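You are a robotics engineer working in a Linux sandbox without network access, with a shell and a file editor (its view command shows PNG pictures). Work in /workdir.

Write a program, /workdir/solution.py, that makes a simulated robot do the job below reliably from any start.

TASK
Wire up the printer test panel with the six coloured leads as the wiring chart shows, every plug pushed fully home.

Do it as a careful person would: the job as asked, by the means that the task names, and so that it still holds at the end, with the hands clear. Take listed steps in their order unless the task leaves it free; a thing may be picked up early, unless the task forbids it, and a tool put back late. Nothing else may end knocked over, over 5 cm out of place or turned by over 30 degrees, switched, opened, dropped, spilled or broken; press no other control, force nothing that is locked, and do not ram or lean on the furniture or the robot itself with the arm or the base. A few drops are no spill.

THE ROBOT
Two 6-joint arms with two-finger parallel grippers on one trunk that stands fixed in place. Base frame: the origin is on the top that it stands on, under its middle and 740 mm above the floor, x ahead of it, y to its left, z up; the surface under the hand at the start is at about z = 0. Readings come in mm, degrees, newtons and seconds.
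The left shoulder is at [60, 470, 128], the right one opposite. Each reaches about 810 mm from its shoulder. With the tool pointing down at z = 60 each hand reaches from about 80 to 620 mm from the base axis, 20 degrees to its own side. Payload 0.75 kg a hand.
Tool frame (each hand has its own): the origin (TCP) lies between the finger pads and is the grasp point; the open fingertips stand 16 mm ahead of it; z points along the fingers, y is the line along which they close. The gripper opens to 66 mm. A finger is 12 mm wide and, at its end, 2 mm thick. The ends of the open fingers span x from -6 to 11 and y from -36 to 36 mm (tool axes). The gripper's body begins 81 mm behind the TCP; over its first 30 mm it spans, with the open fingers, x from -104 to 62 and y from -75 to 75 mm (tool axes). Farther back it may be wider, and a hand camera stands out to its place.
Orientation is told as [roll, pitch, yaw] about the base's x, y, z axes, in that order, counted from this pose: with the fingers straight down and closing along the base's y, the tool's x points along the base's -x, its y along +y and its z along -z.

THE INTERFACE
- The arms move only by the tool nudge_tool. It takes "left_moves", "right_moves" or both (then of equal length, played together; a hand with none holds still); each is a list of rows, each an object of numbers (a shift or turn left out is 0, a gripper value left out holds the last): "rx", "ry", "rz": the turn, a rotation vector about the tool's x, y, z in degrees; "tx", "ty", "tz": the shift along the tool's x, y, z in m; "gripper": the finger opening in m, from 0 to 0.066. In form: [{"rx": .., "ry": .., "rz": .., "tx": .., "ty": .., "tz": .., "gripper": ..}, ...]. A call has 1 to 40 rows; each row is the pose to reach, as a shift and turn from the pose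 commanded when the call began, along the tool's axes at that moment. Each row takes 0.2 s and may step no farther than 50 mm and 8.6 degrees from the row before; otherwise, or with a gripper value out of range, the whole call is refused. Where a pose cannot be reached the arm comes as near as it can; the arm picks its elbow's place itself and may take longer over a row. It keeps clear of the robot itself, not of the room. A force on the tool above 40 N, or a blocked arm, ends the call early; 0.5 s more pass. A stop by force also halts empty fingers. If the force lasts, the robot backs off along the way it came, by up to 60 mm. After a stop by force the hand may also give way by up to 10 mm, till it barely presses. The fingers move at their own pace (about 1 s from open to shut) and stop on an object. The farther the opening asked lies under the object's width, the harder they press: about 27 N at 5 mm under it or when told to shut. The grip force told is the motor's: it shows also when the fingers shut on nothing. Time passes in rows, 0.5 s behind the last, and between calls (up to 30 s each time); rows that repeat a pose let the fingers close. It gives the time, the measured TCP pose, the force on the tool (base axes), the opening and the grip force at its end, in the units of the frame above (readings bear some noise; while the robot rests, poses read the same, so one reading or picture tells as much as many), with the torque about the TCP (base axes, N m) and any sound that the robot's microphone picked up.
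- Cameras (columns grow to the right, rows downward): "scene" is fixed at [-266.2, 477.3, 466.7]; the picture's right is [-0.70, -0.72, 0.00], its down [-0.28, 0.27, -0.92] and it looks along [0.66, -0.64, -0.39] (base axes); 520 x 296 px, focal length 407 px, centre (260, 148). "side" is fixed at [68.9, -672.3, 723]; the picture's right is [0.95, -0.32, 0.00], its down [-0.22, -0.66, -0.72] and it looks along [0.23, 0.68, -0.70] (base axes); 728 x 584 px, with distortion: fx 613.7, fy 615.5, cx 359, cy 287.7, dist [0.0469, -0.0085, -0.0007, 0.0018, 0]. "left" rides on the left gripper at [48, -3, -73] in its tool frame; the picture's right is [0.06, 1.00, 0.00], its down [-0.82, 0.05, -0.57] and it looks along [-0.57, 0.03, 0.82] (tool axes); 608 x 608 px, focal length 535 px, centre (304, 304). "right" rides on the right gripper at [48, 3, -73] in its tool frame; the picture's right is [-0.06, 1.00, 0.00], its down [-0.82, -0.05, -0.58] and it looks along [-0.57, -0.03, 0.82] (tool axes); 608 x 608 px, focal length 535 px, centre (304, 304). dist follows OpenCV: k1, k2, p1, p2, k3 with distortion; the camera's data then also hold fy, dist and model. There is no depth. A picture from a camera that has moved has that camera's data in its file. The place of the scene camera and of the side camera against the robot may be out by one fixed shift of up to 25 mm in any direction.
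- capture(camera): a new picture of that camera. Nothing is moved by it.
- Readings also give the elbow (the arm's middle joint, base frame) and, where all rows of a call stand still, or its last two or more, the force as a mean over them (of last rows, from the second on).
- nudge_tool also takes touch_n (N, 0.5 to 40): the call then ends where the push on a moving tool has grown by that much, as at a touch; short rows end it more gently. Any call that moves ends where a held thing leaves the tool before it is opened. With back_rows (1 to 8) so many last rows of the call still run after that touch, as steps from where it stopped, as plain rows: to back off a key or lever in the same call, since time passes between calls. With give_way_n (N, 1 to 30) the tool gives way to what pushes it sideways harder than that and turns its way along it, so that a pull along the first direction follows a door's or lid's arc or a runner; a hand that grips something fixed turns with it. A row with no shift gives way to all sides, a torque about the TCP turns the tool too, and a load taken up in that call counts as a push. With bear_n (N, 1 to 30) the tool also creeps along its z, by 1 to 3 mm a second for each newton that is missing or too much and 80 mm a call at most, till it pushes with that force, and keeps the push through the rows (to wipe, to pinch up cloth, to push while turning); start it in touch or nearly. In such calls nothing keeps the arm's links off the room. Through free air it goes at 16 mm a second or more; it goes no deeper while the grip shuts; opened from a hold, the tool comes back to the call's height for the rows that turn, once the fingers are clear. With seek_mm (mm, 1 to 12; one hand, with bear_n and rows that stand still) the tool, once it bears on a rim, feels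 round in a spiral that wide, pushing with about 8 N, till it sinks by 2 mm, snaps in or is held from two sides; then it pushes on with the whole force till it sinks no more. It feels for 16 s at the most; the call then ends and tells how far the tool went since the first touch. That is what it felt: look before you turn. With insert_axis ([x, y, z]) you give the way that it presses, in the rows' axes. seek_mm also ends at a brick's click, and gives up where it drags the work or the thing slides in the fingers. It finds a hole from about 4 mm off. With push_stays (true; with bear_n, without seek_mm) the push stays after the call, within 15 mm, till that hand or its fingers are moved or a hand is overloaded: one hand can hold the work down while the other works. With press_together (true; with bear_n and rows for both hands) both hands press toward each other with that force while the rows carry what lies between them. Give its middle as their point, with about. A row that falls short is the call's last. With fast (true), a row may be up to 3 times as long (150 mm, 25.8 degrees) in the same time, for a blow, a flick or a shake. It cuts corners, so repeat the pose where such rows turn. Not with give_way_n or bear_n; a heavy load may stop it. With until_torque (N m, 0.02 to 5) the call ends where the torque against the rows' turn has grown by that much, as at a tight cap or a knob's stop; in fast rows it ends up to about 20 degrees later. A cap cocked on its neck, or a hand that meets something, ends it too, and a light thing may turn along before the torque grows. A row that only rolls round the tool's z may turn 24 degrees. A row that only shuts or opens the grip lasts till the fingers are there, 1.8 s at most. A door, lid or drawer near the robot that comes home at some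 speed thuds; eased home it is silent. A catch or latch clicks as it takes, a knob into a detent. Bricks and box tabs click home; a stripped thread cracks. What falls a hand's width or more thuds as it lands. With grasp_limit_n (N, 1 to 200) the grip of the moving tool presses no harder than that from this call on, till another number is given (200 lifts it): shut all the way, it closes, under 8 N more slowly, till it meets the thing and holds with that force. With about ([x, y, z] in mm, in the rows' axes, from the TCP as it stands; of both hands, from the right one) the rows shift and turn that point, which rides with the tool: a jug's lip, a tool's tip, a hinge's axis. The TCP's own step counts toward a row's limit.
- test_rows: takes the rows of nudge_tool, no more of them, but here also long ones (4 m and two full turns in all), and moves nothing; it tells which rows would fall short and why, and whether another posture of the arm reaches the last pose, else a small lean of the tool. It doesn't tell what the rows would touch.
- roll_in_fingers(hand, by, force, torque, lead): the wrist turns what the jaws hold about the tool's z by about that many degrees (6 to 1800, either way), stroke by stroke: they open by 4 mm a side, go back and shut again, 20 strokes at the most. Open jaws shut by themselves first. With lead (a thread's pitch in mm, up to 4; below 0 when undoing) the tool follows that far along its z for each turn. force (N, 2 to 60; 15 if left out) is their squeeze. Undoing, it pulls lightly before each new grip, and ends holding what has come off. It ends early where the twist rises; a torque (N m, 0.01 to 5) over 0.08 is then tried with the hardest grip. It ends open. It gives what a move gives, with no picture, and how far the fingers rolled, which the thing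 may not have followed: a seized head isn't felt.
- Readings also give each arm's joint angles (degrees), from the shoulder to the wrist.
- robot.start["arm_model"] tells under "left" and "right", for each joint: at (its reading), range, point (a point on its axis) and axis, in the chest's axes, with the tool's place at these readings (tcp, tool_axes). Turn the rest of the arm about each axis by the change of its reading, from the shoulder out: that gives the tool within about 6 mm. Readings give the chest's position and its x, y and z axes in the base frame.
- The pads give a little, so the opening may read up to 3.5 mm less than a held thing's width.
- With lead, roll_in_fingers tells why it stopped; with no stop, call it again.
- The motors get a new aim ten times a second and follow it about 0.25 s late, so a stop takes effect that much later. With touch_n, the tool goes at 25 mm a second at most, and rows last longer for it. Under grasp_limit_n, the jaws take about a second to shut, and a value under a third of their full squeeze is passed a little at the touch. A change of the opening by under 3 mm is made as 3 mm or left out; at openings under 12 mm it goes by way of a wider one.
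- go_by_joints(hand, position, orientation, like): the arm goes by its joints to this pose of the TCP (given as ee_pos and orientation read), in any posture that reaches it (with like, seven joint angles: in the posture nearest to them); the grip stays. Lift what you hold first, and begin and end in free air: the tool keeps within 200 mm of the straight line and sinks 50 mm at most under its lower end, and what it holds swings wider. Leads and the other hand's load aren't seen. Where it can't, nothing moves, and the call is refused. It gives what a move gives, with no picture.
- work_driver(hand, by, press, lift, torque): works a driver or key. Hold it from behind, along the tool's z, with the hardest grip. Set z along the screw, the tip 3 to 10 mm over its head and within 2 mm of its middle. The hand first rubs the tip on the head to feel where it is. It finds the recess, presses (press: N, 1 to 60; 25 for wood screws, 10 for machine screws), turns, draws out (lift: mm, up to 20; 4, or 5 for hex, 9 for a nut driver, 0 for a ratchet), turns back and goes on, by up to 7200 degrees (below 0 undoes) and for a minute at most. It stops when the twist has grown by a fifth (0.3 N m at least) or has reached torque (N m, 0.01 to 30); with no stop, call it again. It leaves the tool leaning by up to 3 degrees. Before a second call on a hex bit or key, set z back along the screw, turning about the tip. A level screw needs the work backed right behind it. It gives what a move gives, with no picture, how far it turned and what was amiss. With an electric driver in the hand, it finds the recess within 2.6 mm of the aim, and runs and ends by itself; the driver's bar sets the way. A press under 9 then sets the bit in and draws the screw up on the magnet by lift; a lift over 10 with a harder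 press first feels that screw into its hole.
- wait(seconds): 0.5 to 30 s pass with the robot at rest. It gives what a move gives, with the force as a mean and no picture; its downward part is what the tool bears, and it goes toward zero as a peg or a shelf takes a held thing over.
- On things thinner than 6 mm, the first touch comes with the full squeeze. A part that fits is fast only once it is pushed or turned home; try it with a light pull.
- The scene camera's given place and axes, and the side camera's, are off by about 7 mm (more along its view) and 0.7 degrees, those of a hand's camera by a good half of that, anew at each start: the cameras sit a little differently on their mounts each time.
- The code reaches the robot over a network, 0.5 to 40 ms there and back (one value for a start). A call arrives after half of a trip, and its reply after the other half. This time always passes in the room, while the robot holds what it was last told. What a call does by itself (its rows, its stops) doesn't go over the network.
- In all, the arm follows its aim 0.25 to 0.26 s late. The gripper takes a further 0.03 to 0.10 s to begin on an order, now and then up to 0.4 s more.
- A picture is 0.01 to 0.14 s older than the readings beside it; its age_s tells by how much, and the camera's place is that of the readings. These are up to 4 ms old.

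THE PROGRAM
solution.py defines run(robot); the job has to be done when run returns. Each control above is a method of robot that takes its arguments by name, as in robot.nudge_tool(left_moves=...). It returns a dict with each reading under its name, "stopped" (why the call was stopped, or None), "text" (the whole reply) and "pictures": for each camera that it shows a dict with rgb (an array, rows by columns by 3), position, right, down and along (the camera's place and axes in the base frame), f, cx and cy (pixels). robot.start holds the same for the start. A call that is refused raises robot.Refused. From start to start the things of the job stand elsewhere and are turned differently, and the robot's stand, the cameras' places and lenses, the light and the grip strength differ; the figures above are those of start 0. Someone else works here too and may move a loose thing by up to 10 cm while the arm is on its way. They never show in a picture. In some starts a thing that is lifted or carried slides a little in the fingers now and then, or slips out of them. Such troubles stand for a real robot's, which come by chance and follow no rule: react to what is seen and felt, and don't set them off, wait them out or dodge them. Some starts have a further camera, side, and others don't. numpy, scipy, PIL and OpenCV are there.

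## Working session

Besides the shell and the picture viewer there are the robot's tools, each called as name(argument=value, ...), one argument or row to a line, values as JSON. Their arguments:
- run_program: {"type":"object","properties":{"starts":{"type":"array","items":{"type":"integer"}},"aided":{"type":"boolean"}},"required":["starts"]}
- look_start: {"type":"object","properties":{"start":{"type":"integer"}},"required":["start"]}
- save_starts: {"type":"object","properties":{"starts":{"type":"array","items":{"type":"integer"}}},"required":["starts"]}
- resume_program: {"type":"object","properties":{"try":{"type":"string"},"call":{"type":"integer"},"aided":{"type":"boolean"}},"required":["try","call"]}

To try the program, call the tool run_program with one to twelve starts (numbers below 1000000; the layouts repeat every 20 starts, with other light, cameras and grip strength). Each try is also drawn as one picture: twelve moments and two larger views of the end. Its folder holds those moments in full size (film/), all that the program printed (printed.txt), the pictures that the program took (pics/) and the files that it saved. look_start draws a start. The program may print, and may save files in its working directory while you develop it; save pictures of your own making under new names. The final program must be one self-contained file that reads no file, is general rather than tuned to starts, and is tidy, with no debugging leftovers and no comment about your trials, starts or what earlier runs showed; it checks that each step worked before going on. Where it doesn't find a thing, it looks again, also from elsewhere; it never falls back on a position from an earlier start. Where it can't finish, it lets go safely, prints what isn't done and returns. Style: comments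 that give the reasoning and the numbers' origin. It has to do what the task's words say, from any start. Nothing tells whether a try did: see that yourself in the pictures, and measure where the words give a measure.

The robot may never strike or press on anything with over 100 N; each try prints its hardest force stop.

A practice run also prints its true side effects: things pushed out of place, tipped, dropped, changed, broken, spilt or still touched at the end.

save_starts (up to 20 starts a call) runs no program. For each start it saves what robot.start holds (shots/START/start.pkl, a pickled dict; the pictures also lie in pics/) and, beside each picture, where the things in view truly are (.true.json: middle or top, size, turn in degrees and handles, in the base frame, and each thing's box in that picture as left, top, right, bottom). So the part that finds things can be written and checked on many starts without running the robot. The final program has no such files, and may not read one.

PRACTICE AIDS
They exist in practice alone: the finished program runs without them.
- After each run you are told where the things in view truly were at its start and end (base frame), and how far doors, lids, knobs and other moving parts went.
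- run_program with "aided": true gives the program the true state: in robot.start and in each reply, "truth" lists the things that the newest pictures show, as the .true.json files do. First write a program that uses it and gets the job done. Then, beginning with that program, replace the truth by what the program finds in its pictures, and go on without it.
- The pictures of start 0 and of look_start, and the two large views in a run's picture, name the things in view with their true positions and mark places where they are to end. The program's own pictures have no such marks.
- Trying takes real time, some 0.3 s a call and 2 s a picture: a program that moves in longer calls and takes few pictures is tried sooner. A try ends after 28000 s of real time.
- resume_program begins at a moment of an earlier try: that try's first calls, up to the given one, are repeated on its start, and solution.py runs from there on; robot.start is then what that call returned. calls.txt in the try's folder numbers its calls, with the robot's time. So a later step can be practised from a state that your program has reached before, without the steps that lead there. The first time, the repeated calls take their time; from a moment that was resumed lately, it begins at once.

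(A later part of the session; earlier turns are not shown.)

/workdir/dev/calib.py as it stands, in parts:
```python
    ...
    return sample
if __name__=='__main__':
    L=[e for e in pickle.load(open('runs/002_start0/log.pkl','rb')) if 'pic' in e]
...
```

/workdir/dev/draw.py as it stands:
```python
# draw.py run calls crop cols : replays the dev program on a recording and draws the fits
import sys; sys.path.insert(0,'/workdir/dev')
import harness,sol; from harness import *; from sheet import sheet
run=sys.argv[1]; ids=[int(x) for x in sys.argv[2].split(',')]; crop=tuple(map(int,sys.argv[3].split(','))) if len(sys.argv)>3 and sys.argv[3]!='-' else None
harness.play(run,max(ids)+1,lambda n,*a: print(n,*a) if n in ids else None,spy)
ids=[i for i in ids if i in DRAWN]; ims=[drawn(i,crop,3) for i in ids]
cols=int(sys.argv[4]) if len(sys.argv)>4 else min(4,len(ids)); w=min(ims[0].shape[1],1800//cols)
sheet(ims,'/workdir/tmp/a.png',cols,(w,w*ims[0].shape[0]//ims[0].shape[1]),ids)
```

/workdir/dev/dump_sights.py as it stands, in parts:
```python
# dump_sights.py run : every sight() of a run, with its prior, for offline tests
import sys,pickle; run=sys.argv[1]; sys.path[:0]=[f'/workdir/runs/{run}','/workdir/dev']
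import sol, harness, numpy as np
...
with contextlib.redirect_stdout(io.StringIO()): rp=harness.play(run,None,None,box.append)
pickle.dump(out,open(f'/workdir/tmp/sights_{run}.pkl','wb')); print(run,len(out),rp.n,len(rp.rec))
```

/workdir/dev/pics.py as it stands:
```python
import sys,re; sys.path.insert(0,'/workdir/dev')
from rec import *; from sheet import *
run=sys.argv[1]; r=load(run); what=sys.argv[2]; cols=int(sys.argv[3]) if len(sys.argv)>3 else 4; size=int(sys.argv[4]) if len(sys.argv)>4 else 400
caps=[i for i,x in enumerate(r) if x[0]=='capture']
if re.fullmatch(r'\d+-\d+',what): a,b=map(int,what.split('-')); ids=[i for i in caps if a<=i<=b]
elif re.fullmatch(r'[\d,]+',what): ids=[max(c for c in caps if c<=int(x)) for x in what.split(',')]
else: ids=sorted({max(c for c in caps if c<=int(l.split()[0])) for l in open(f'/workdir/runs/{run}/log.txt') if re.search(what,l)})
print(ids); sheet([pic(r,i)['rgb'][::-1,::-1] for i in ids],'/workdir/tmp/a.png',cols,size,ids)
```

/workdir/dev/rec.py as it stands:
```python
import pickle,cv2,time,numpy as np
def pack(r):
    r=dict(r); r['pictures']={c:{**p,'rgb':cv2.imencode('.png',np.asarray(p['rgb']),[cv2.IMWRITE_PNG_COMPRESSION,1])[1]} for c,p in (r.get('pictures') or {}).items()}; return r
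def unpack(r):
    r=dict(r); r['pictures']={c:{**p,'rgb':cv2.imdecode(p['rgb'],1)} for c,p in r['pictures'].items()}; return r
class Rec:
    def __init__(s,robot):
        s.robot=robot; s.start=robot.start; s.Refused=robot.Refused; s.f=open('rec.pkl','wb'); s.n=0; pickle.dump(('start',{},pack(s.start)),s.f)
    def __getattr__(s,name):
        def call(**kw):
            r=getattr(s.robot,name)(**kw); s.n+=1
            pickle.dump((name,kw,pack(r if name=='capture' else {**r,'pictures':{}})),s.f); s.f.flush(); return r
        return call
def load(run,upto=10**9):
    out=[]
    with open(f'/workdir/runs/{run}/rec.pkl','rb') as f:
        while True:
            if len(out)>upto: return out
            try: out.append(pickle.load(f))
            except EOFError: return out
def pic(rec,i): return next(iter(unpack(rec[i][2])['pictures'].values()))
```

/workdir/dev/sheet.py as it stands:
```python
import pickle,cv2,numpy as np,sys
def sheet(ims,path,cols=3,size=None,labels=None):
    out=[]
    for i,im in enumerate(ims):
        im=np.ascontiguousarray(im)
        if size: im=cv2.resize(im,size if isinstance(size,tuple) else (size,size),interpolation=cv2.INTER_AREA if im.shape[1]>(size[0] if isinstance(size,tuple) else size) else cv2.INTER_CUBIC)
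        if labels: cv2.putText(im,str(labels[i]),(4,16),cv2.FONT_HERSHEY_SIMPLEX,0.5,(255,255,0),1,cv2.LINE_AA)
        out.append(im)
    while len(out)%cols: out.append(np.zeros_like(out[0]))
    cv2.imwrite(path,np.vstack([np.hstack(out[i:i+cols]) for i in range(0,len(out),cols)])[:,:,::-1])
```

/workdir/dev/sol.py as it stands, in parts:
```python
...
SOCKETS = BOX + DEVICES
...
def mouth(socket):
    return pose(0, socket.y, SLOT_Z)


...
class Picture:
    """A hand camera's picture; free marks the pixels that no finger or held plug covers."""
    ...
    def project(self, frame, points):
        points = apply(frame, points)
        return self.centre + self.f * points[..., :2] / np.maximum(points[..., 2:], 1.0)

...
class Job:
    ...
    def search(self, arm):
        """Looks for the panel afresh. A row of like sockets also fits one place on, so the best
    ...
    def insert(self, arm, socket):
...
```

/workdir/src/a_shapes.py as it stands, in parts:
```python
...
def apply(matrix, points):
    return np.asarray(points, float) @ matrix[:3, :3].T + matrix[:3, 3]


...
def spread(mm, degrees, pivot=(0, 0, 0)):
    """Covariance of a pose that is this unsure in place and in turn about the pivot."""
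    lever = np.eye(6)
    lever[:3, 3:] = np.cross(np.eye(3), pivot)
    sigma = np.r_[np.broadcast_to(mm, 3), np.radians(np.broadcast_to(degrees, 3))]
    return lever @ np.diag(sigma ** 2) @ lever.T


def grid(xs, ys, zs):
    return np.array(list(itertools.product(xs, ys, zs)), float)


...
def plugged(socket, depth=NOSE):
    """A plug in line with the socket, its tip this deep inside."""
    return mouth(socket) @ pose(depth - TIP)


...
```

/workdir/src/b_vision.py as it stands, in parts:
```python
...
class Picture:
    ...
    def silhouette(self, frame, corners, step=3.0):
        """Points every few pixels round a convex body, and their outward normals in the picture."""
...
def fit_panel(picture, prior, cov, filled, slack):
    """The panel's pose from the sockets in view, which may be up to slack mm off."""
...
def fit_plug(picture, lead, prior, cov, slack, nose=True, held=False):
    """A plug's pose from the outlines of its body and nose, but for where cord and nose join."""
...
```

```bash
cd /workdir; cat > /tmp/g1.py <<'EOF'
import sys,pickle,glob; sys.path.insert(0,'/workdir/dev')
import sol,cv2,numpy as np; from sol import *
from sheet import sheet
NAMES={s.name:s for s in SOCKETS}
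def load(run):
    out=pickle.load(open(f'/workdir/tmp/sights_{run}.pkl','rb'))
    for d in out: d['run']=run
    return out
def picture(d):
    p=Picture({**d['png'],'rgb':cv2.imdecode(d['png']['rgb'],1)}); p.free=np.unpackbits(d['free']).reshape(608,608); return p
RUNS=['013_start4','014_start0','014_start5','015_start11','015_start7','017_start3','017_start9','017_start12','017_start14','017_start16']
if __name__=='__main__':
    ims=[];lab=[]
    for run in RUNS:
        seen=set()
        for d in load(run):
            if d['caller']!='gauge': continue
            p=picture(d); s=min(SOCKETS,key=lambda s:abs(inv(d['prior'])[1,3]-s.y))
            if s.name in seen or s.name not in('device X','device E','device FAN','device STOP','control box FAN','control box Y'): continue
            seen.add(s.name)
            u=p.project(d['prior'],mouth(s)[:3,3]).astype(int)
            im=cv2.getRectSubPix(p.rgb.clip(0,255).astype(np.uint8),(150,180),(float(u[0]),float(u[1]-5)))[::-1,::-1]
            ims.append(im); lab.append(f"{run[4:].replace('start','')} {d['n']}")
    sheet(ims,'/workdir/tmp/a.png',12,(150,180),lab)
EOF
python3 /tmp/g1.py
```

```text
(no output)
```

View /workdir/tmp/a.png

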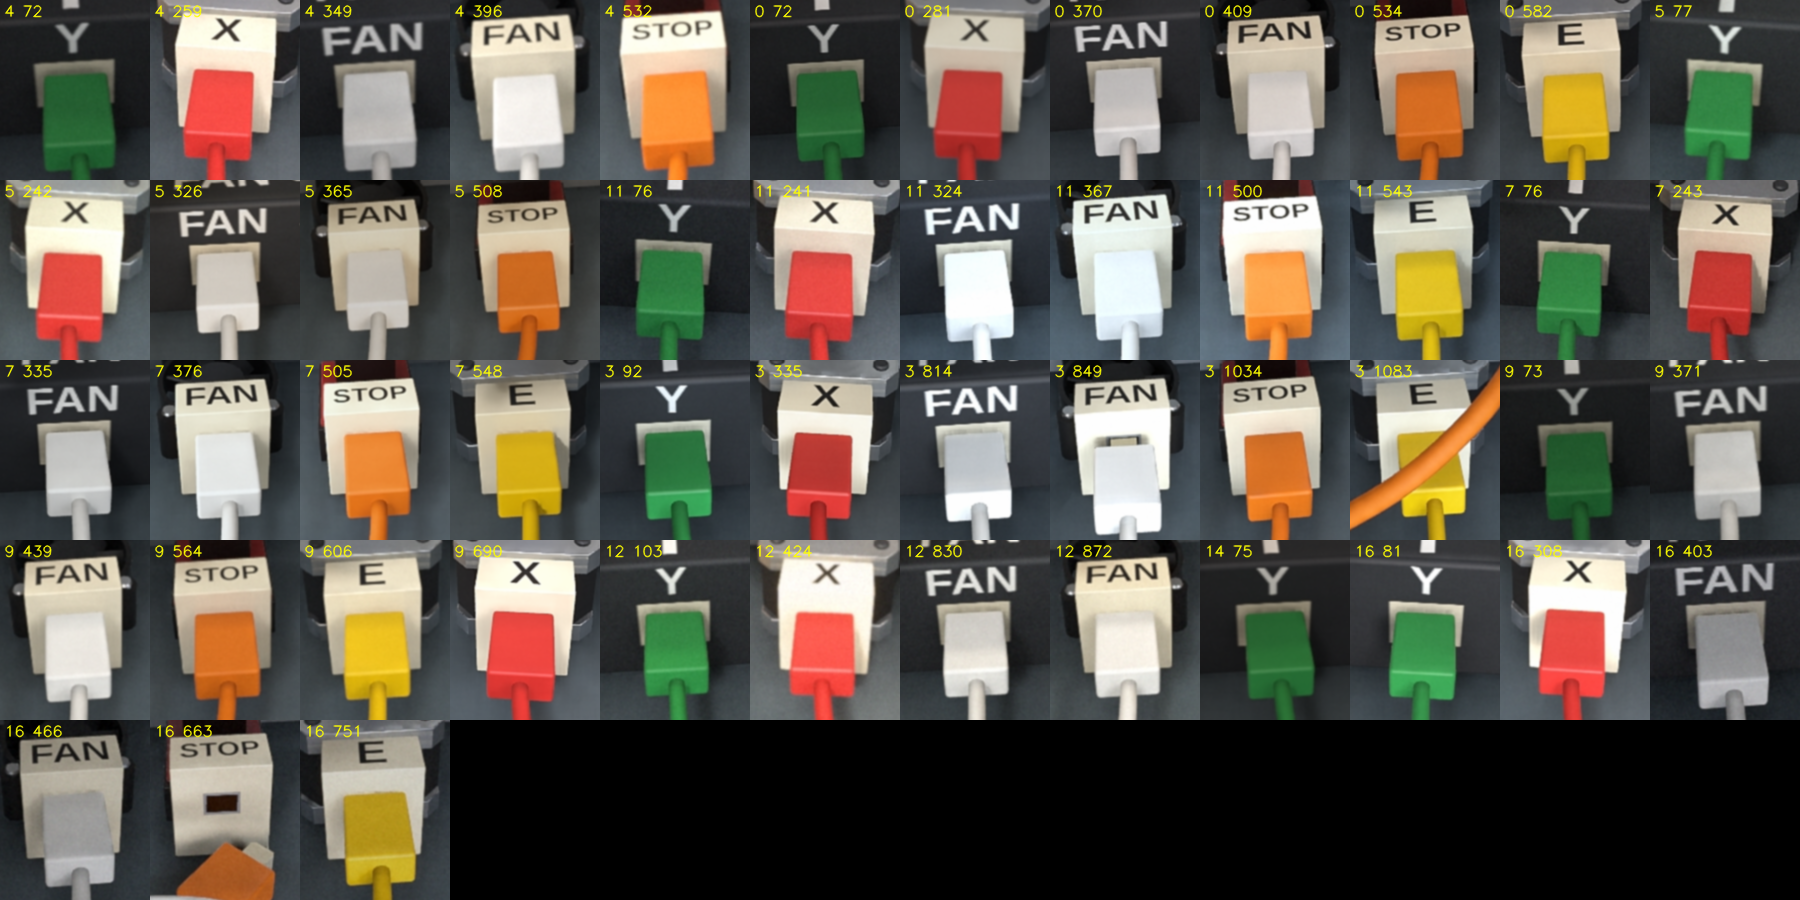

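```bash
cd /workdir; cat > /tmp/g2.py <<'EOF'
import sys; sys.path.insert(0,'/tmp')
from g1 import *
np.set_printoptions(precision=1,suppress=True,linewidth=250)
COL=['red','green','blue','yellow','white','orange']
LEADS=[Lead(c,CHANNELS[c],h-0.6) for c,h in zip(COL,HALF_SLOTS)]
def variant(k,scale,mode):
    def socket_edges(picture, frame, socket, empty):
        y, half = socket.y, socket.half_slot
        if empty:
            slot = grid((0,), (y - half, y + half), (SLOT_Z - 3, SLOT_Z + 3))
            yield (*picture.silhouette(frame, slot), -CREAM)
        if socket.on_device:
            P,N=picture.silhouette(frame, grid((0, 13), (y - 13, y + 13), (0, 31.7)))
            rear=(P[:,0]>12.9)&(P[:,2]>31.6)&(socket.row<4)
            if mode=='all': yield P,N,scale*np.array([1,0,-k]); return
            yield P[~rear],N[~rear],CREAM
            if mode=='rear': yield P[rear],N[rear],scale*np.array([1,0,-k])
        else:
            rim = grid((0,), (y - 10, y + 10), (SLOT_Z - 8, SLOT_Z + 8))
            yield (*picture.silhouette(frame, rim), CREAM)
    return socket_edges
V=[(0.35,1,'all'),(0.7,1.5,'all'),(0.7,1.5,'rear'),(0.85,2,'rear'),(1,2,'rear'),(1,2,'none')]
def gauge(p,panel,s):
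    lead=LEADS[s.row]
    fit = max((fit_plug(p, lead, panel @ plugged(s, depth), spread((2, 0.3, 0.2), 1), 2.5, nose=False) for depth in (NOSE, 3)), key=merit)
    return apply(inv(panel) @ fit.pose, (TIP, 0, 0))[0], fit.share
if __name__=='__main__':
  rows=[]
  for run in RUNS:
    count={}
    for d in load(run):
        if d['caller']!='gauge': continue
        s=min(SOCKETS,key=lambda s:abs(inv(d['prior'])[1,3]-s.y))
        count[s]=count.get(s,0)+1
        if count[s]>4 or not s.on_device: continue
        p=picture(d); filled={NAMES[n] for n in d['filled']}; row=[]
        for v in V:
            sol.socket_edges=variant(*v); f=fit_panel(p,d['prior'],d['cov'],filled,4)
            row.append((gauge(p,f.pose,s)[0],f.share))
        row=np.array(row); rows.append(row)
        if abs(row[:,0]-7.3).max()>0.6: print(run,d['n'],s.name,row[:,0],(row[:,1]*100).round())
  rows=np.array(rows); print(len(rows),'median',np.median(rows[:,:,0],0),'p10/p90',np.percentile(rows[:,:,0],[15,90],axis=0),'share',100*rows[:,:,1].mean(0))
EOF
python3 /tmp/g2.py
```

```text
013_start4 259 device X [7.4 7.4 7.4 7.4 6.  7.3] [98. 99. 98. 98. 77. 98.]
013_start4 310 device Z [7.4 7.4 7.4 7.4 6.  7.2] [100. 100. 100. 100.  85. 100.]
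014_start0 281 device X [7.4 7.4 7.4 7.4 5.7 7.4] [99. 99. 99. 99. 94. 98.]
014_start5 242 device X [6.7 6.7 6.7 6.7 5.3 6.5] [98. 96. 96. 94. 81. 97.]
014_start5 283 device Z [7.7 7.6 7.6 7.6 6.3 7.5] [99. 99. 99. 99. 91. 99.]
015_start11 241 device X [7.6 7.6 7.6 7.6 5.9 7.4] [98. 99. 98. 99. 93. 99.]
015_start11 284 device Z [7.7 7.7 7.7 7.7 6.1 7.5] [100. 100. 100. 100.  96. 100.]
015_start11 543 device E [7.7 7.6 7.7 7.6 6.3 7.5] [ 98.  98.  98.  98.  87. 100.]
015_start11 549 device E [7.6 7.6 7.6 7.6 6.2 7.4] [ 98.  98.  98.  98.  89. 100.]
015_start11 564 device Z [7.7 7.7 7.7 7.6 6.1 7.5] [99. 99. 99. 99. 92. 99.]
015_start11 566 device Y [7.5 7.5 7.5 7.5 5.8 7.4] [ 99. 100.  99.  97.  74.  99.]
015_start11 568 device X [7.5 7.5 7.5 7.4 5.7 7.4] [100. 100. 100. 100.  93. 100.]
015_start7 243 device X [7.8 7.8 7.8 7.8 6.1 7.7] [99. 99. 99. 99. 92. 98.]
015_start7 573 device X [7.5 7.5 7.5 7.5 5.8 7.4] [99. 99. 99. 99. 92. 99.]
017_start3 125 device Y [2.  2.  2.  2.  2.  1.9] [98. 98. 98. 98. 98. 98.]
017_start3 335 device X [5.5 5.5 5.5 7.8 7.7 7.6] [92. 94. 93. 98. 98. 98.]
017_start3 361 device X [5.5 5.5 5.5 7.7 7.7 7.5] [94. 94. 94. 99. 99. 99.]
017_start3 387 device X [5.5 5.5 5.5 7.7 7.6 7.5] [88. 90. 88. 98. 98. 97.]
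017_start3 416 device X [5.5 5.6 5.6 7.8 7.7 7.5] [91. 91. 91. 98. 98. 98.]
017_start3 715 device Z [5.9 7.8 7.8 7.8 7.8 7.5] [85. 98. 97. 98. 99. 99.]
017_start3 741 device Z [5.9 7.8 7.8 7.8 7.7 7.5] [81. 99. 99. 99. 99. 99.]
017_start3 849 device FAN [2.8 2.8 2.8 2.8 2.8 2.8] [100.  97. 100. 100. 100. 100.]
017_start3 1100 device STOP [5.1 5.1 5.1 5.1 5.1 5.1] [99. 97. 99. 99. 99. 99.]
017_start3 1130 device E [5.7 5.6 5.6 7.7 7.7 7.5] [84. 84. 84. 98. 98. 99.]
017_start3 1156 device E [5.6 5.6 5.6 7.7 7.7 7.5] [83. 83. 83. 98. 98. 99.]
017_start3 1182 device E [5.7 5.6 5.6 5.6 7.7 7.5] [ 85.  85.  85.  84.  98. 100.]
017_start9 629 device E [7.8 7.8 7.8 7.8 5.8 7.6] [100. 100. 100. 100.  94. 100.]
017_start9 644 device Z [7.6 7.6 7.6 7.6 6.  7.4] [100. 100. 100.  98.  93. 100.]
017_start9 690 device X [7.7 7.7 7.8 7.7 6.2 7.5] [100. 100. 100.  99.  93. 100.]
017_start9 712 device Z [7.6 7.6 7.6 7.5 6.  7.4] [100. 100. 100. 100.  93. 100.]
017_start9 716 device X [7.7 7.7 7.7 7.7 6.1 7.5] [100. 100. 100. 100.  95. 100.]
017_start12 424 device X [4.8 4.9 4.9 5.1 5.8 7.3] [87. 88. 87. 88. 82. 98.]
017_start12 444 device X [5.1 5.1 5.1 5.3 6.  7.4] [89. 88. 86. 90. 82. 98.]
017_start12 477 device X [5.2 5.3 5.3 5.5 6.2 7.6] [86. 85. 86. 85. 82. 99.]
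017_start12 508 device X [5.2 5.3 5.2 5.4 5.9 7.6] [87. 88. 89. 91. 94. 99.]
017_start16 663 device STOP [5.2 5.2 5.2 5.2 5.2 5.2] [100.  98. 100. 100. 100. 100.]
017_start16 705 device STOP [6.5 6.5 6.5 6.5 6.5 6.5] [100.  99. 100. 100. 100. 100.]
017_start16 751 device E [5.3 7.5 7.5 7.5 7.5 7.4] [85. 98. 98. 98. 98. 99.]
017_start16 771 device E [5.4 7.6 7.6 7.6 7.6 7.5] [ 86. 100. 100.  99. 100.  99.]
017_start16 806 device STOP [6.5 6.5 6.5 6.5 6.5 6.5] [100. 100. 100. 100. 100. 100.]
017_start16 808 device FAN [0.2 0.1 0.2 0.2 0.1 0.1] [99. 97. 99. 99. 99. 99.]
017_start16 858 device E [5.6 7.8 7.8 7.8 7.8 7.7] [ 88.  99.  99.  99.  99. 100.]
017_start16 1016 device STOP [6. 6. 6. 6. 6. 6.] [100. 100. 100. 100. 100. 100.]
114 median [7.5 7.5 7.5 7.5 7.4 7.4] p10/p90 [[5.7 6.5 6.5 7.  6.  7.1]
 [7.7 7.7 7.8 7.8 7.7 7.7]] share [97.2 97.5 97.8 98.2 96.1 98.9]
```

```bash
cd /workdir; grep -E "SETBACK|MOVED|FERRY|TOPPLE|FAULT|SEATED|PLUG" runs/017_start16/log.txt | cut -c1-110; python3 dev/pics.py 017_start16 705,806,808,921,1016,1046,466,663 4 450
```

```text
34 PLUG control box Y green [-62.3  33.    4.9   0.9  -1.1   0.2] 2
81 SEATED control box Y 7.3 77 1.0 141.0
83 PLUG device Y green [-46.3 102.3   4.9   0.6  -1.6   3.2] 1
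90 FAULT device Y socket
98 SETBACK device Y the green plug is not well in the fingers
105 PLUG device Y green [-44.2 232.8   5.8   3.4   3.5  48.7] 1
147 SEATED device Y 7.8 77 1.0 163.0
149 PLUG control box X red [-62.2 156.9   5.2   0.4  -1.6  -0. ] 2
178 FAULT control box X weak
185 SEATED control box X 0.1 84 1.0 209.0
217 SEATED control box X 6.5 80 1.0 192.0
219 PLUG control box Z blue [-62.1 281.1   5.2   0.4  -0.7   0.1] 2
262 SEATED control box Z 7.3 80 1.0 180.0
264 PLUG device X red [-55.6 213.5   5.    0.2  -0.6  29.3] 1
308 SEATED device X 7.8 77 1.0 233.0
312 PLUG device Z blue [-155.5  202.7    5.     0.3   -0.2   85.6] 1
351 SEATED device Z 7.7 77 1.0 203.0
354 PLUG control box FAN white [-61.9 -33.2   5.2   0.5   0.3   0.4] 2
403 SEATED control box FAN 6.9 84 0.98 141.0
405 PLUG device FAN white [ -47.2 -101.7    5.2    0.4   -1.3   -3.3] 1
412 FAULT device FAN way
418 SETBACK device FAN the white plug is not well in the fingers
424 PLUG device FAN white [ -40.4 -179.9    5.4   -2.     5.7  -36.6] 1
466 SEATED device FAN 7.4 44 0.53 155.0
468 PLUG control box STOP orange [ -61.8 -157.     5.1    0.8   -1.     0.1] 2
475 FAULT control box STOP turn
478 SETBACK control box STOP the right hand does not get where it should
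488 PLUG control box STOP orange [ -62.7 -161.4    5.1    0.     4.4  -23.4] 2
533 SEATED control box STOP 7.3 83 1.0 131.0
537 PLUG control box E yellow [ -61.4 -281.1    4.9   -0.1   -1.4    0.1] 2
545 FAULT control box E socket
553 SETBACK control box E the yellow plug is not well in the fingers
559 PLUG control box E yellow [-43.2 -23.1   4.9  -3.7  -0.8   9.6] 2
603 SEATED control box E 7.3 86 1.0 154.0
605 PLUG device STOP orange [ -61.9 -212.8    5.     0.7   -0.3  -31.1] 1
656 FAULT device STOP weak
663 SEATED device STOP 5.2 14 0.17 43.0
663 SETBACK device STOP the orange plug is not seen in it
666 PLUG device STOP orange [ -16.5 -334.8    5.1   -1.     2.7  -42.2] 1
705 SEATED device STOP 6.5 78 0.94 163.0
707 PLUG device E yellow [-159.7 -202.1    4.7   -0.4    0.5  -90. ] 1
751 SEATED device E 5.3 84 1.0 183.0
764 FAULT device E weak
771 SEATED device E 5.4 78 0.93 175.0
804 SEATED device E 7.7 84 1.0 204.0
806 SEATED device STOP 6.5 75 0.9 168.0
808 SEATED device FAN 0.2 11 0.12 20.0
808 SETBACK device FAN the white plug is not seen in it
811 PLUG device FAN white [ -73.8 -265.     5.3    3.1    0.3   94.5] 2
856 SEATED device FAN 7.1 50 0.6 183.0
858 SEATED device E 5.6 84 1.0 188.0
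891 SEATED device E 5.4 72 0.86 195.0
917 SEATED device E 7.7 84 1.0 195.0
919 SEATED control box STOP 7.0 83 1.0 162.0
921 SEATED control box FAN 10.9 21 0.26 18.0
921 SETBACK control box FAN the white plug is not seen in it
926 PLUG control box FAN white [-105.  -205.     5.3    1.9   -6.    68.1] 1
972 SEATED control box FAN 7.0 82 0.98 181.0
974 SEATED control box E 7.1 83 1.0 163.0
976 SEATED control box Z 7.0 85 1.0 135.0
979 SEATED control box Y 6.6 78 1.0 139.0
981 SEATED control box X 6.2 80 1.0 177.0
1007 SEATED control box X 6.5 80 1.0 190.0
1009 SEATED device Z 7.5 79 1.0 202.0
1011 SEATED device Y 7.4 79 1.0 173.0
1013 SEATED device X 7.1 79 0.99 229.0
1016 SEATED device STOP 6.0 83 1.0 177.0
1042 SEATED device STOP 7.0 85 1.0 169.0
1044 SEATED device FAN 7.4 52 0.63 186.0
1046 SEATED device E 5.5 84 1.0 178.0
1072 SEATED device E 7.7 84 1.0 203.0
1074 SEATED control box STOP 7.0 83 1.0 162.0
1076 SEATED control box FAN 7.2 80 0.96 165.0
1078 SEATED control box E 7.1 84 1.0 165.0
1080 SEATED control box Z 6.9 84 1.0 149.0
1083 SEATED control box Y 6.5 80 1.0 135.0
1085 SEATED control box X 6.5 80 1.0 200.0
1087 SEATED device Z 7.4 79 1.0 211.0
1089 SEATED device Y 7.4 80 1.0 155.0
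1091 SEATED device X 7.1 80 1.0 227.0
1094 SEATED device STOP 7.0 83 1.0 176.0
1096 SEATED device FAN 7.4 48 0.58 192.0
1098 SEATED device E 5.5 67 0.8 189.0
1124 SEATED device E 7.7 85 1.0 184.0
1126 SEATED control box STOP 7.0 83 1.0 165.0
1128 SEATED control box FAN 7.2 81 0.96 171.0
1130 SEATED control box E 7.1 83 1.0 168.0
1132 SEATED control box Z 6.9 83 1.0 147.0
1135 SEATED control box Y 6.5 80 1.0 130.0
1137 SEATED control box X 6.5 80 1.0 197.0
1139 SEATED device Z 7.4 77 1.0 202.0
1141 SEATED device Y 7.4 80 1.0 155.0
1143 SEATED device X 7.0 78 1.0 222.0
[705, 806, 808, 921, 1016, 1046, 466, 663]
```

View /workdir/tmp/a.png

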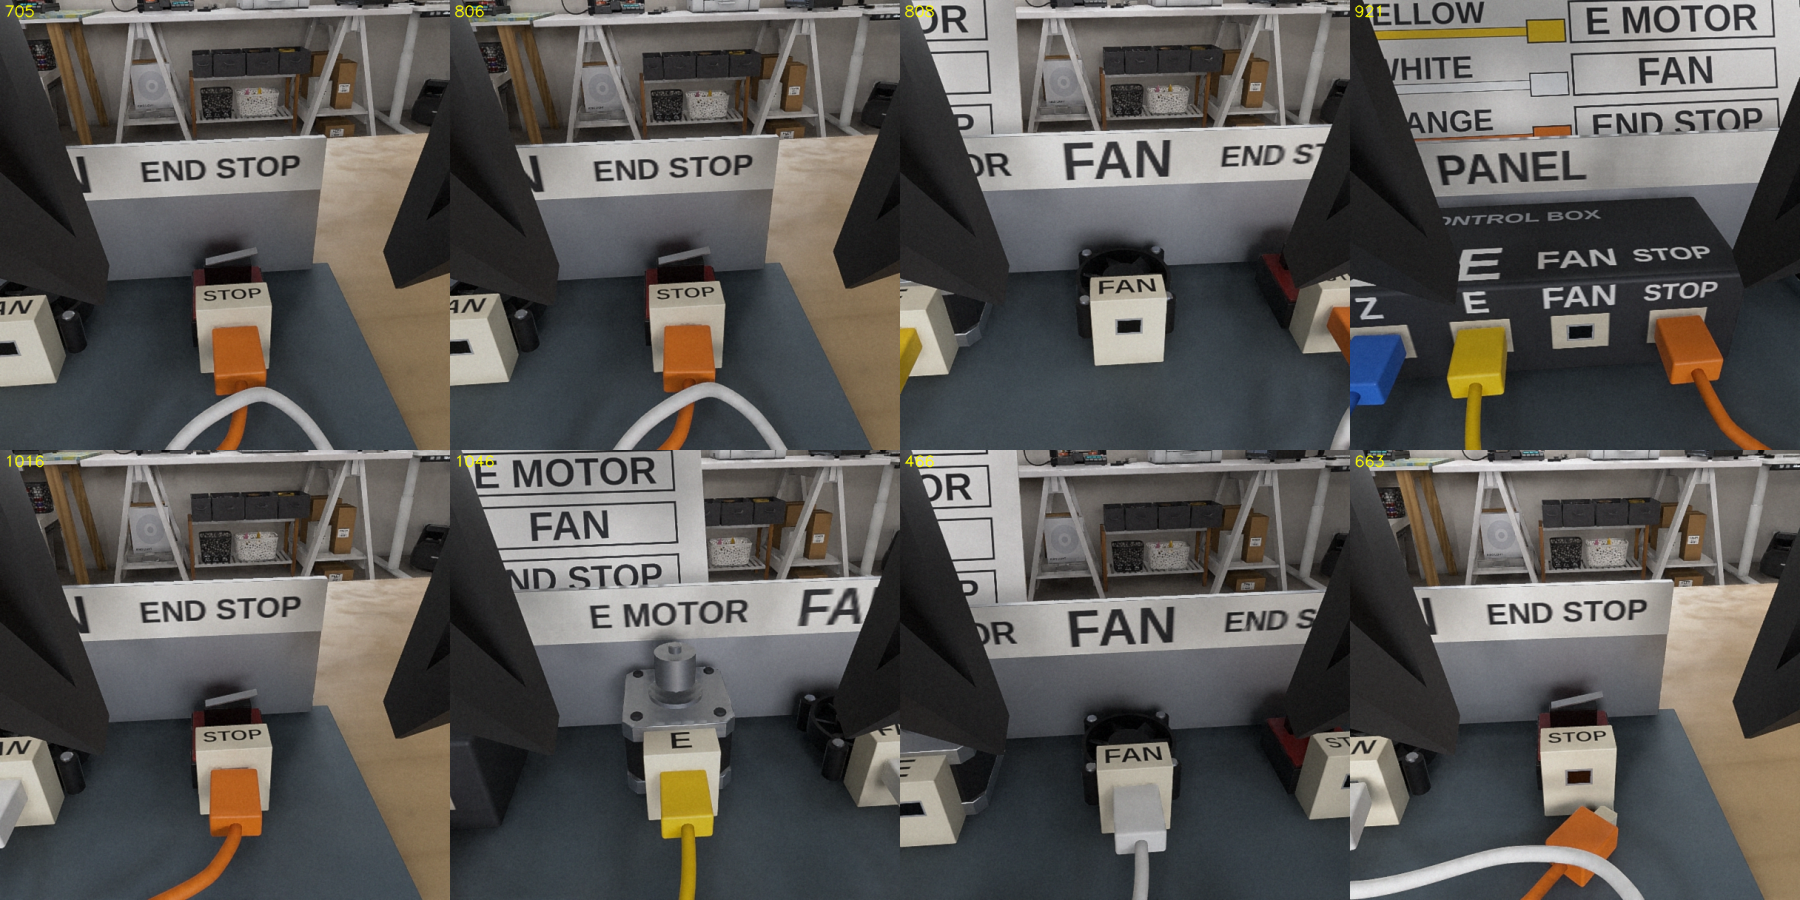

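```bash
cd /workdir; sed -n '/^60[3-9] /,/^663 /p' runs/017_start16/log.txt | cut -c1-150 | head -70; python3 dev/pics.py 017_start16 603-660 6 300
```

```text
603   sight right 224 1.0 surprise 0.7
603 SEATED control box E 7.3 86 1.0 154.0
605   sight right 220 0.98 surprise 0.6
605 PLUG device STOP orange [ -61.9 -212.8    5.     0.7   -0.3  -31.1] 1
605   entry [((-4, 30), 0.028), ((-8, 30), 0.036), ((0, 30), 0.047)] 0.047
605   ease right [-25.   0.] 256
607   sight right 195 0.98 surprise 0.7
607   close 65 [ -62.2 -213.1    4.6    0.1    0.7  -30.9] 82 1.0 tool [-34.   -2.7  58.5]
609   sight right 155 0.96 surprise 0.7
609   close 13 [ -62.2 -213.2    5.    -0.     1.1  -31. ] 112 1.0 tool [-4.3 -1.3 10.5]
611   down [-1.   1.   0.8  0.2 -0.2  0.2]
613   held [ 1.4 -0.8 -1.5  0.9  0.6 -0.8] 96 0.83 15.0
615   held [ 1.3 -0.7 -1.3 -0.2  0.9 -0.5] 67 0.58 15.0
618   sight left 194 0.97 surprise 1.0
620 BRACE [-110.  -60.] [-108.8  -58.2   -0.2] [-0.1  2.3 11.8]
621   brace [-108.7  -57.8   -0.5] [ 7.   4.1 17.7]
623   held [ 1.7 -1.  -2.7 -0.2  9.9 -1.9] 63 0.65 15.0
623   sight right 114 0.97 surprise 1.1
623 LINE [-27.2  -5.6   3. ] fix [-0.3  0.7  0.4  0.1  0.   0.1]
625   held [ 1.5 -0.9 -2.6  1.   9.3 -1.3] 75 0.76 15.0
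625   sight right 118 0.85 surprise 1.2
625 LINE [-16.3  -1.5  -3.1] fix [-0.4  0.5  0.1 -0.1  0.   0.3]
626   near [-8.9 -0.4 -1.7]
627   near [-3.9 -0.8  0. ]
628   near [-1.7 -0.6  0. ]
630   held [ 1.5 -1.  -3.   0.3 12.8 -1.7] 70 0.74 15.0
630   touch [ 1.1  1.  -3.5] [-6.6 -0.1  1.2]
632   held [ 1.5 -1.1 -2.9 -0.3 13.2 -1.9] 71 0.75 15.0
632   touch [ 0.9  0.2 -1.6] [-5.8  1.4 -4.1]
634   held [ 1.4 -1.1 -2.9 -0.4 13.  -1.9] 71 0.75 15.0
634   touch [0.8 0.3 0.3] [-4.6  1.6 -3.3]
636   held [ 0.9 -0.9 -2.2  0.4 11.7 -1.2] 71 0.73 15.0
636   push 7 -0.1 [ 0.6  0.4 -1.5] [-15.5  -0.8   6. ] [ 7.8  3.2 18.7] [-106.2  -54.5   14.9]
638   held [ 1.  -0.9 -2.3  0.9 11.1 -1.2] 70 0.72 15.0
638   push 12 0.7 [ 1.2  0.3 -2.7] [-12.1   0.2  -0.2] [ 7.2  4.2 19.9] [-106.3  -54.5   14.9]
640   held [ 1.  -0.9 -2.3  1.1 10.8 -1.2] 69 0.71 15.0
640   push 17 0.6 [ 1.2  0.4 -2.7] [-12.    3.2  -8.3] [ 6.5  4.  19. ] [-106.3  -54.5   15. ]
642   held [ 1.1 -0.9 -2.4  1.4 10.7 -1.1] 67 0.69 15.0
642   push 21 0.5 [ 1.3  0.4 -2.8] [-17.9   4.6  -6.2] [ 6.5  3.3 19.6] [-106.2  -54.3   15. ]
645   held [ 1.2 -0.9 -1.6  1.1  4.3 -1.1] 71 0.63 15.0
645   sight right 93 0.84 surprise 0.9
645 LINE [-13.   -1.1   2.8] fix [-0.3  0.3 -0.1  0.1  0.1  0.2]
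646   near [-11.1  -2.1  -5. ]
647   near [-4.3 -0.1 -1.4]
648   near [-2.7  0.5 -0.6]
650   held [ 0.9 -0.9 -1.9  0.7  8.1 -1.3] 72 0.71 15.0
650   touch [ 1.7  0.4 -2. ] [-3.6  0.  -0.7]
652   held [ 1.1 -1.  -1.9  0.8  7.9 -1.2] 73 0.72 15.0
652   touch [ 1.8 -1.1  0.2] [-4.1  1.8 -2.8]
654   held [ 1.1 -1.  -1.9  0.6  7.9 -1.2] 73 0.72 15.0
654   touch [ 1.7 -1.1  0.2] [-10.3  -0.9   3.7]
656   held [ 1.  -1.  -1.9  0.8  7.8 -1.2] 72 0.71 15.0
656   touch [ 1.5 -0.3 -0.7] [-8.3 -2.5  3.1]
656 FAULT device STOP weak
663   sight right 172 1.0 surprise 0.7
[603, 605, 607, 609, 613, 615, 618, 623, 625, 630, 632, 634, 636, 638, 640, 642, 645, 650, 652, 654, 656]
```

View /workdir/tmp/a.png

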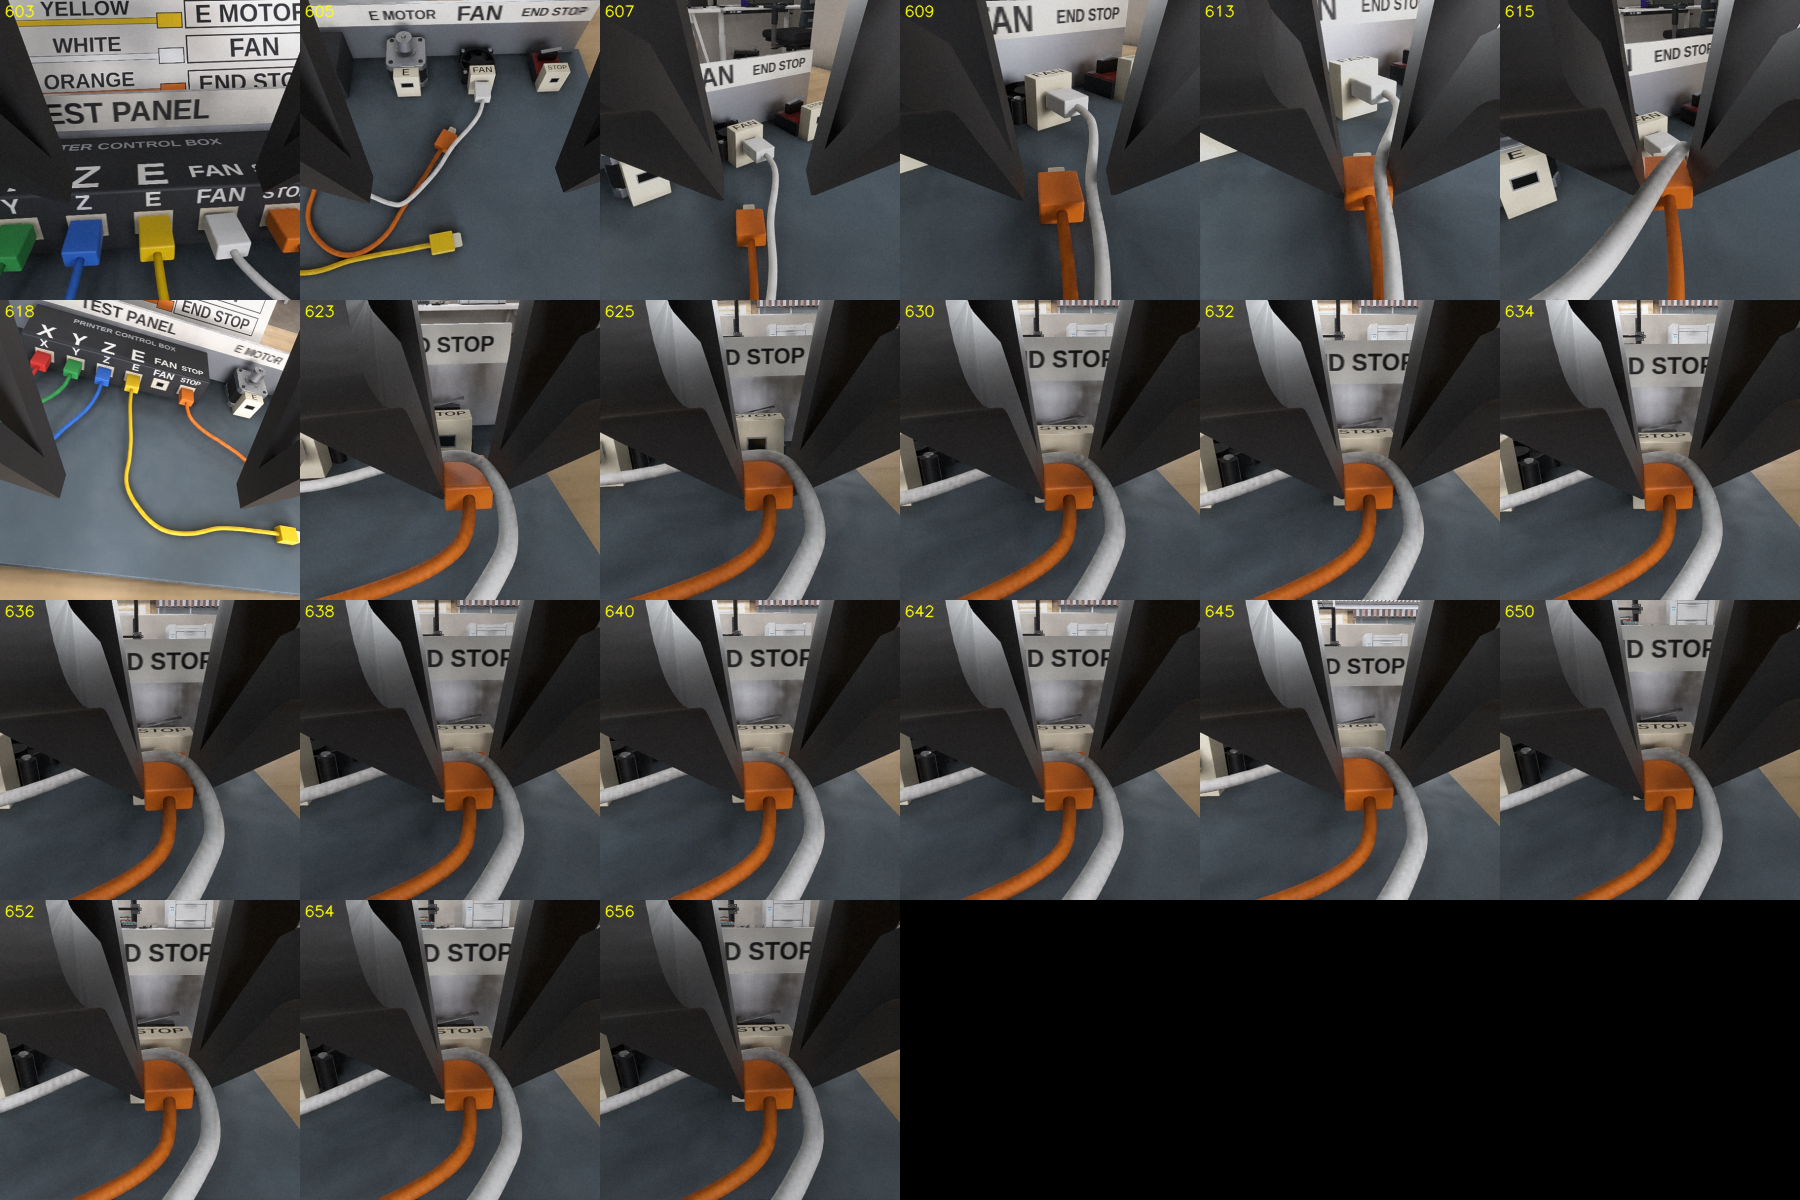

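```bash
cd /workdir; cat > /tmp/g3.py <<'EOF'
import sys,re; sys.path.insert(0,'/workdir/dev')
from rec import *; from sheet import *
ims=[];lab=[]
for run in sys.argv[2:]:
    r=load(run); ids=[int(l.split()[0]) for l in open(f'/workdir/runs/{run}/log.txt') if re.search(sys.argv[1],l)]
    for i in ids: ims.append(pic(r,i)['rgb'][::-1,::-1][190:560,150:490]); lab.append(f"{run[4:].replace('start','')} {i}")
sheet(ims,'/workdir/tmp/a.png',12,(160,174),lab)
EOF
python3 /tmp/g3.py "close 13" 015_start5 015_start7 015_start11 014_start0 017_start9 017_start12 017_start16
```

```text
(no output)
```

View /workdir/tmp/a.png

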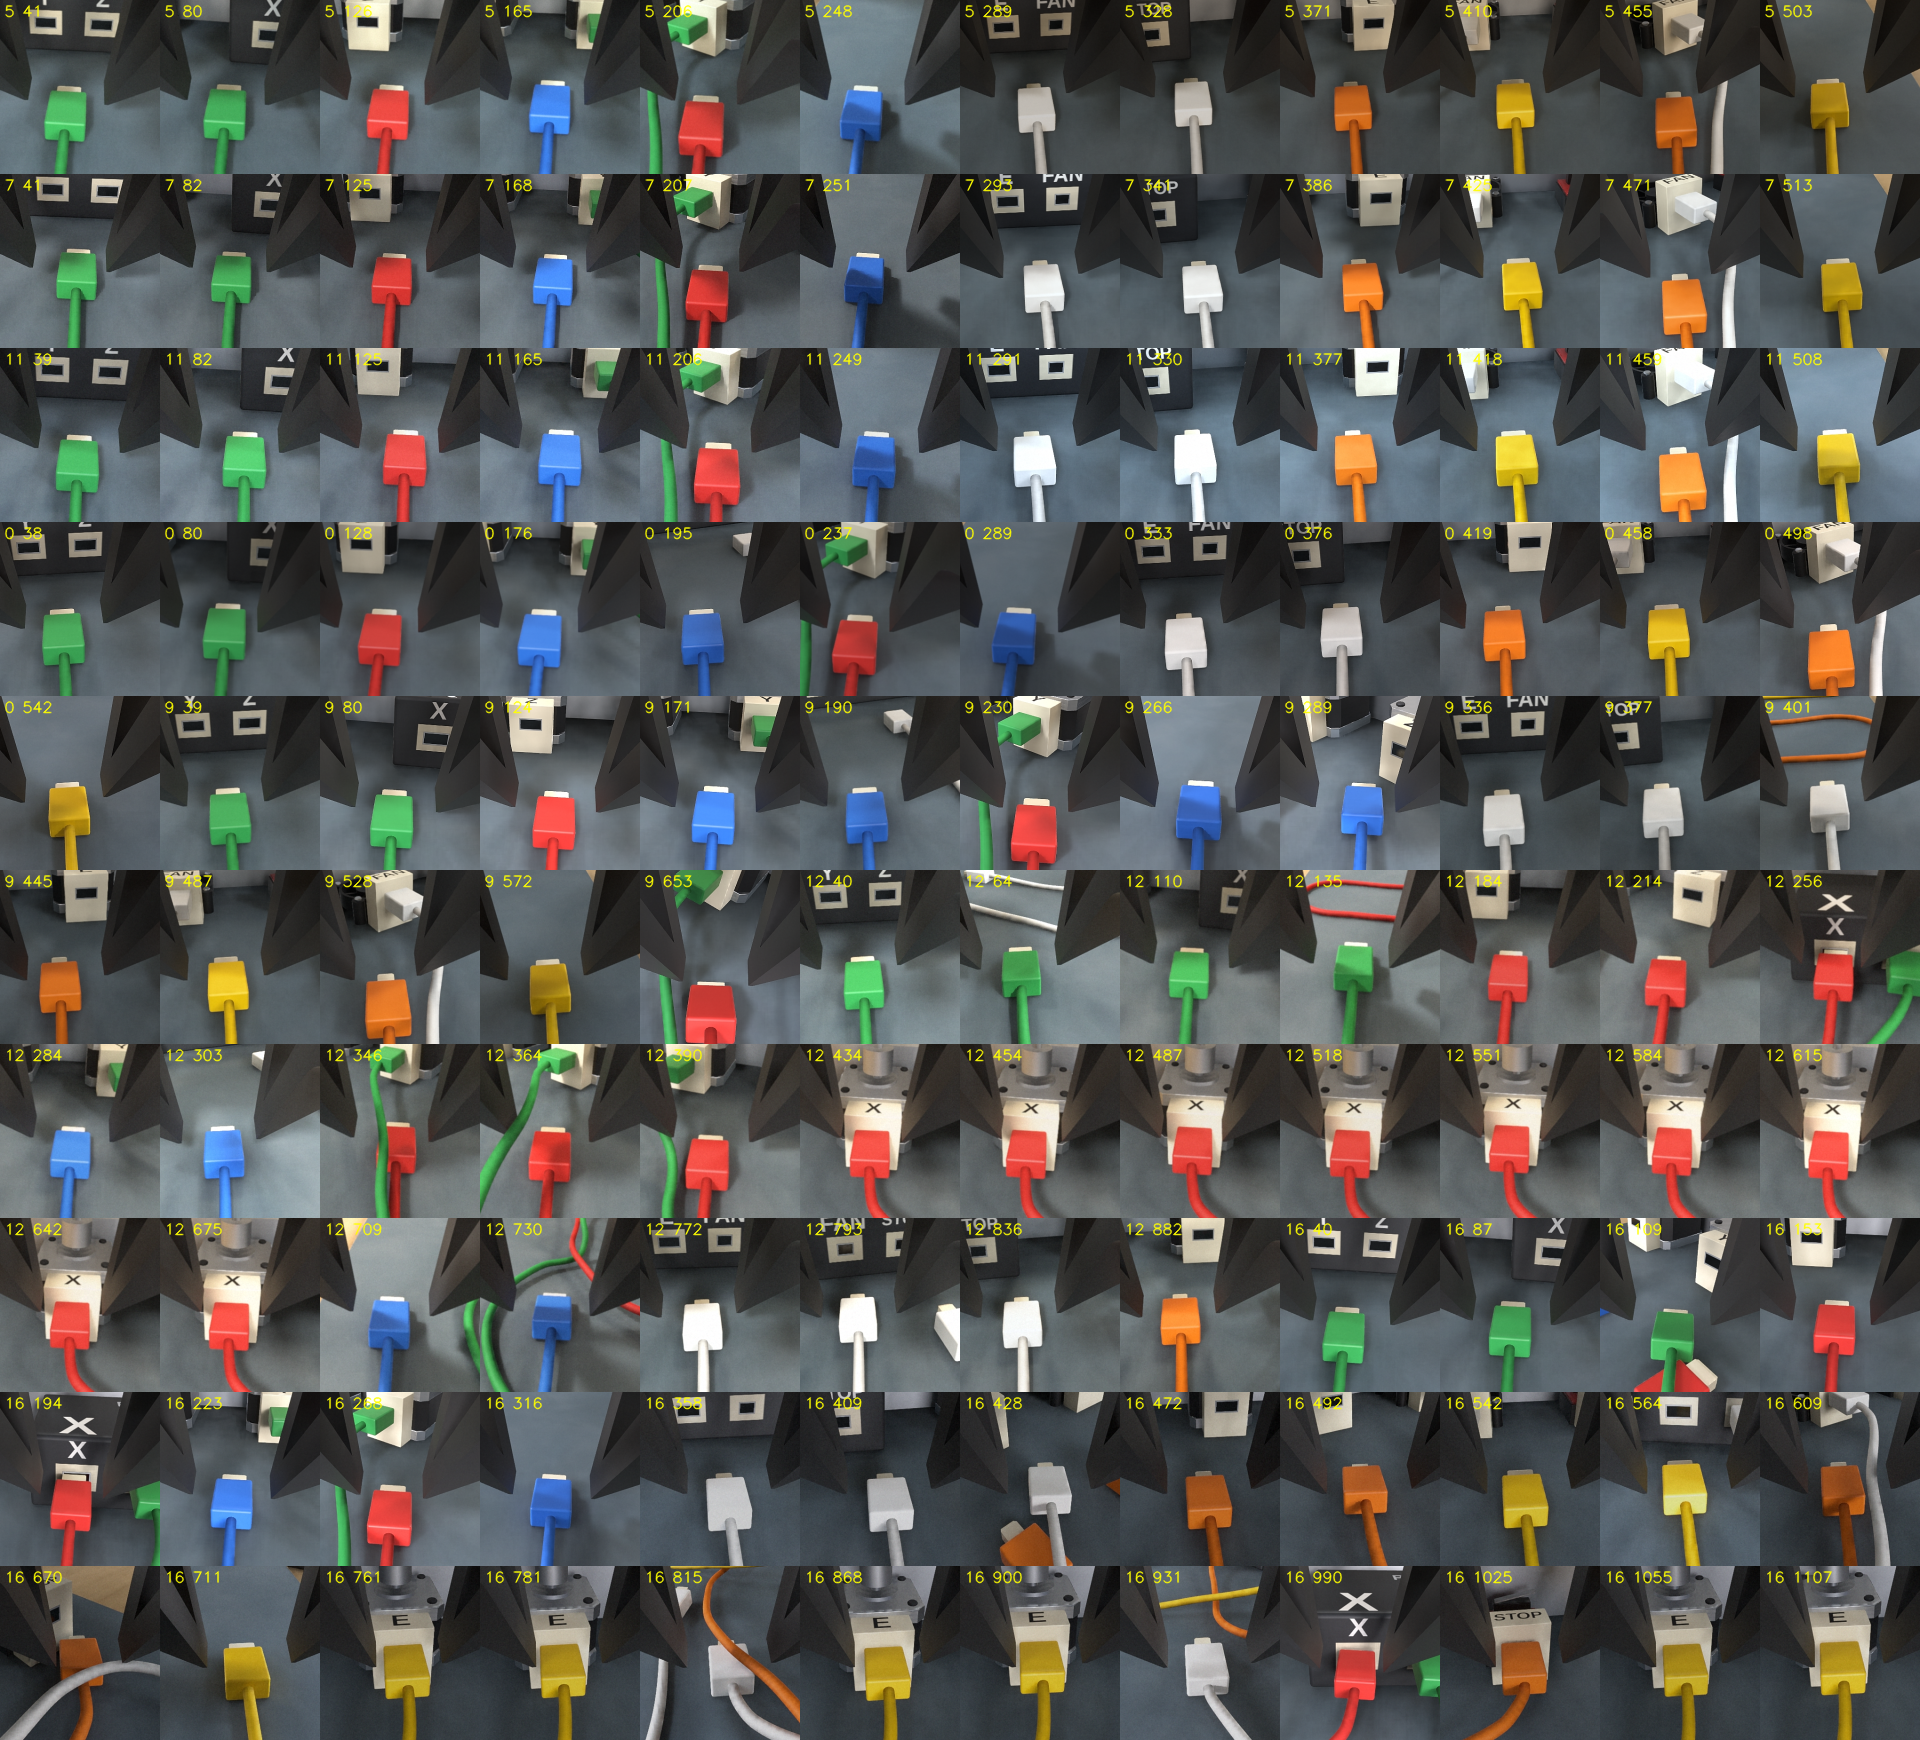

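```bash
cd /workdir; python3 dev/draw.py 017_start16 81,217,981,1083,1016,1042 130,400,460,580 2
```

```text
Chart: X red, Y green, Z blue, E yellow, FAN white, STOP orange
81   sight left 383 0.98 surprise 0.7
81 SEATED control box Y 7.3 77 1.0 141.0
device Y: the green plug is not well in the fingers
217   sight left 273 0.95 surprise 0.4
217 SEATED control box X 6.5 80 1.0 192.0
device FAN: the white plug is not well in the fingers
control box STOP: the right hand does not get where it should
control box E: the yellow plug is not well in the fingers
device STOP: the orange plug is not seen in it
device FAN: the white plug is not seen in it
control box FAN: the white plug is not seen in it
981   sight left 202 0.98 surprise 0.4
981 SEATED control box X 6.2 80 1.0 177.0
1016   sight right 173 1.0 surprise 0.7
1016 SEATED device STOP 6.0 83 1.0 177.0
1042   sight right 188 1.0 surprise 0.4
1042 SEATED device STOP 7.0 85 1.0 169.0
1083   sight left 173 1.0 surprise 0.8
1083 SEATED control box Y 6.5 80 1.0 135.0
CUT OFF by the harness
```

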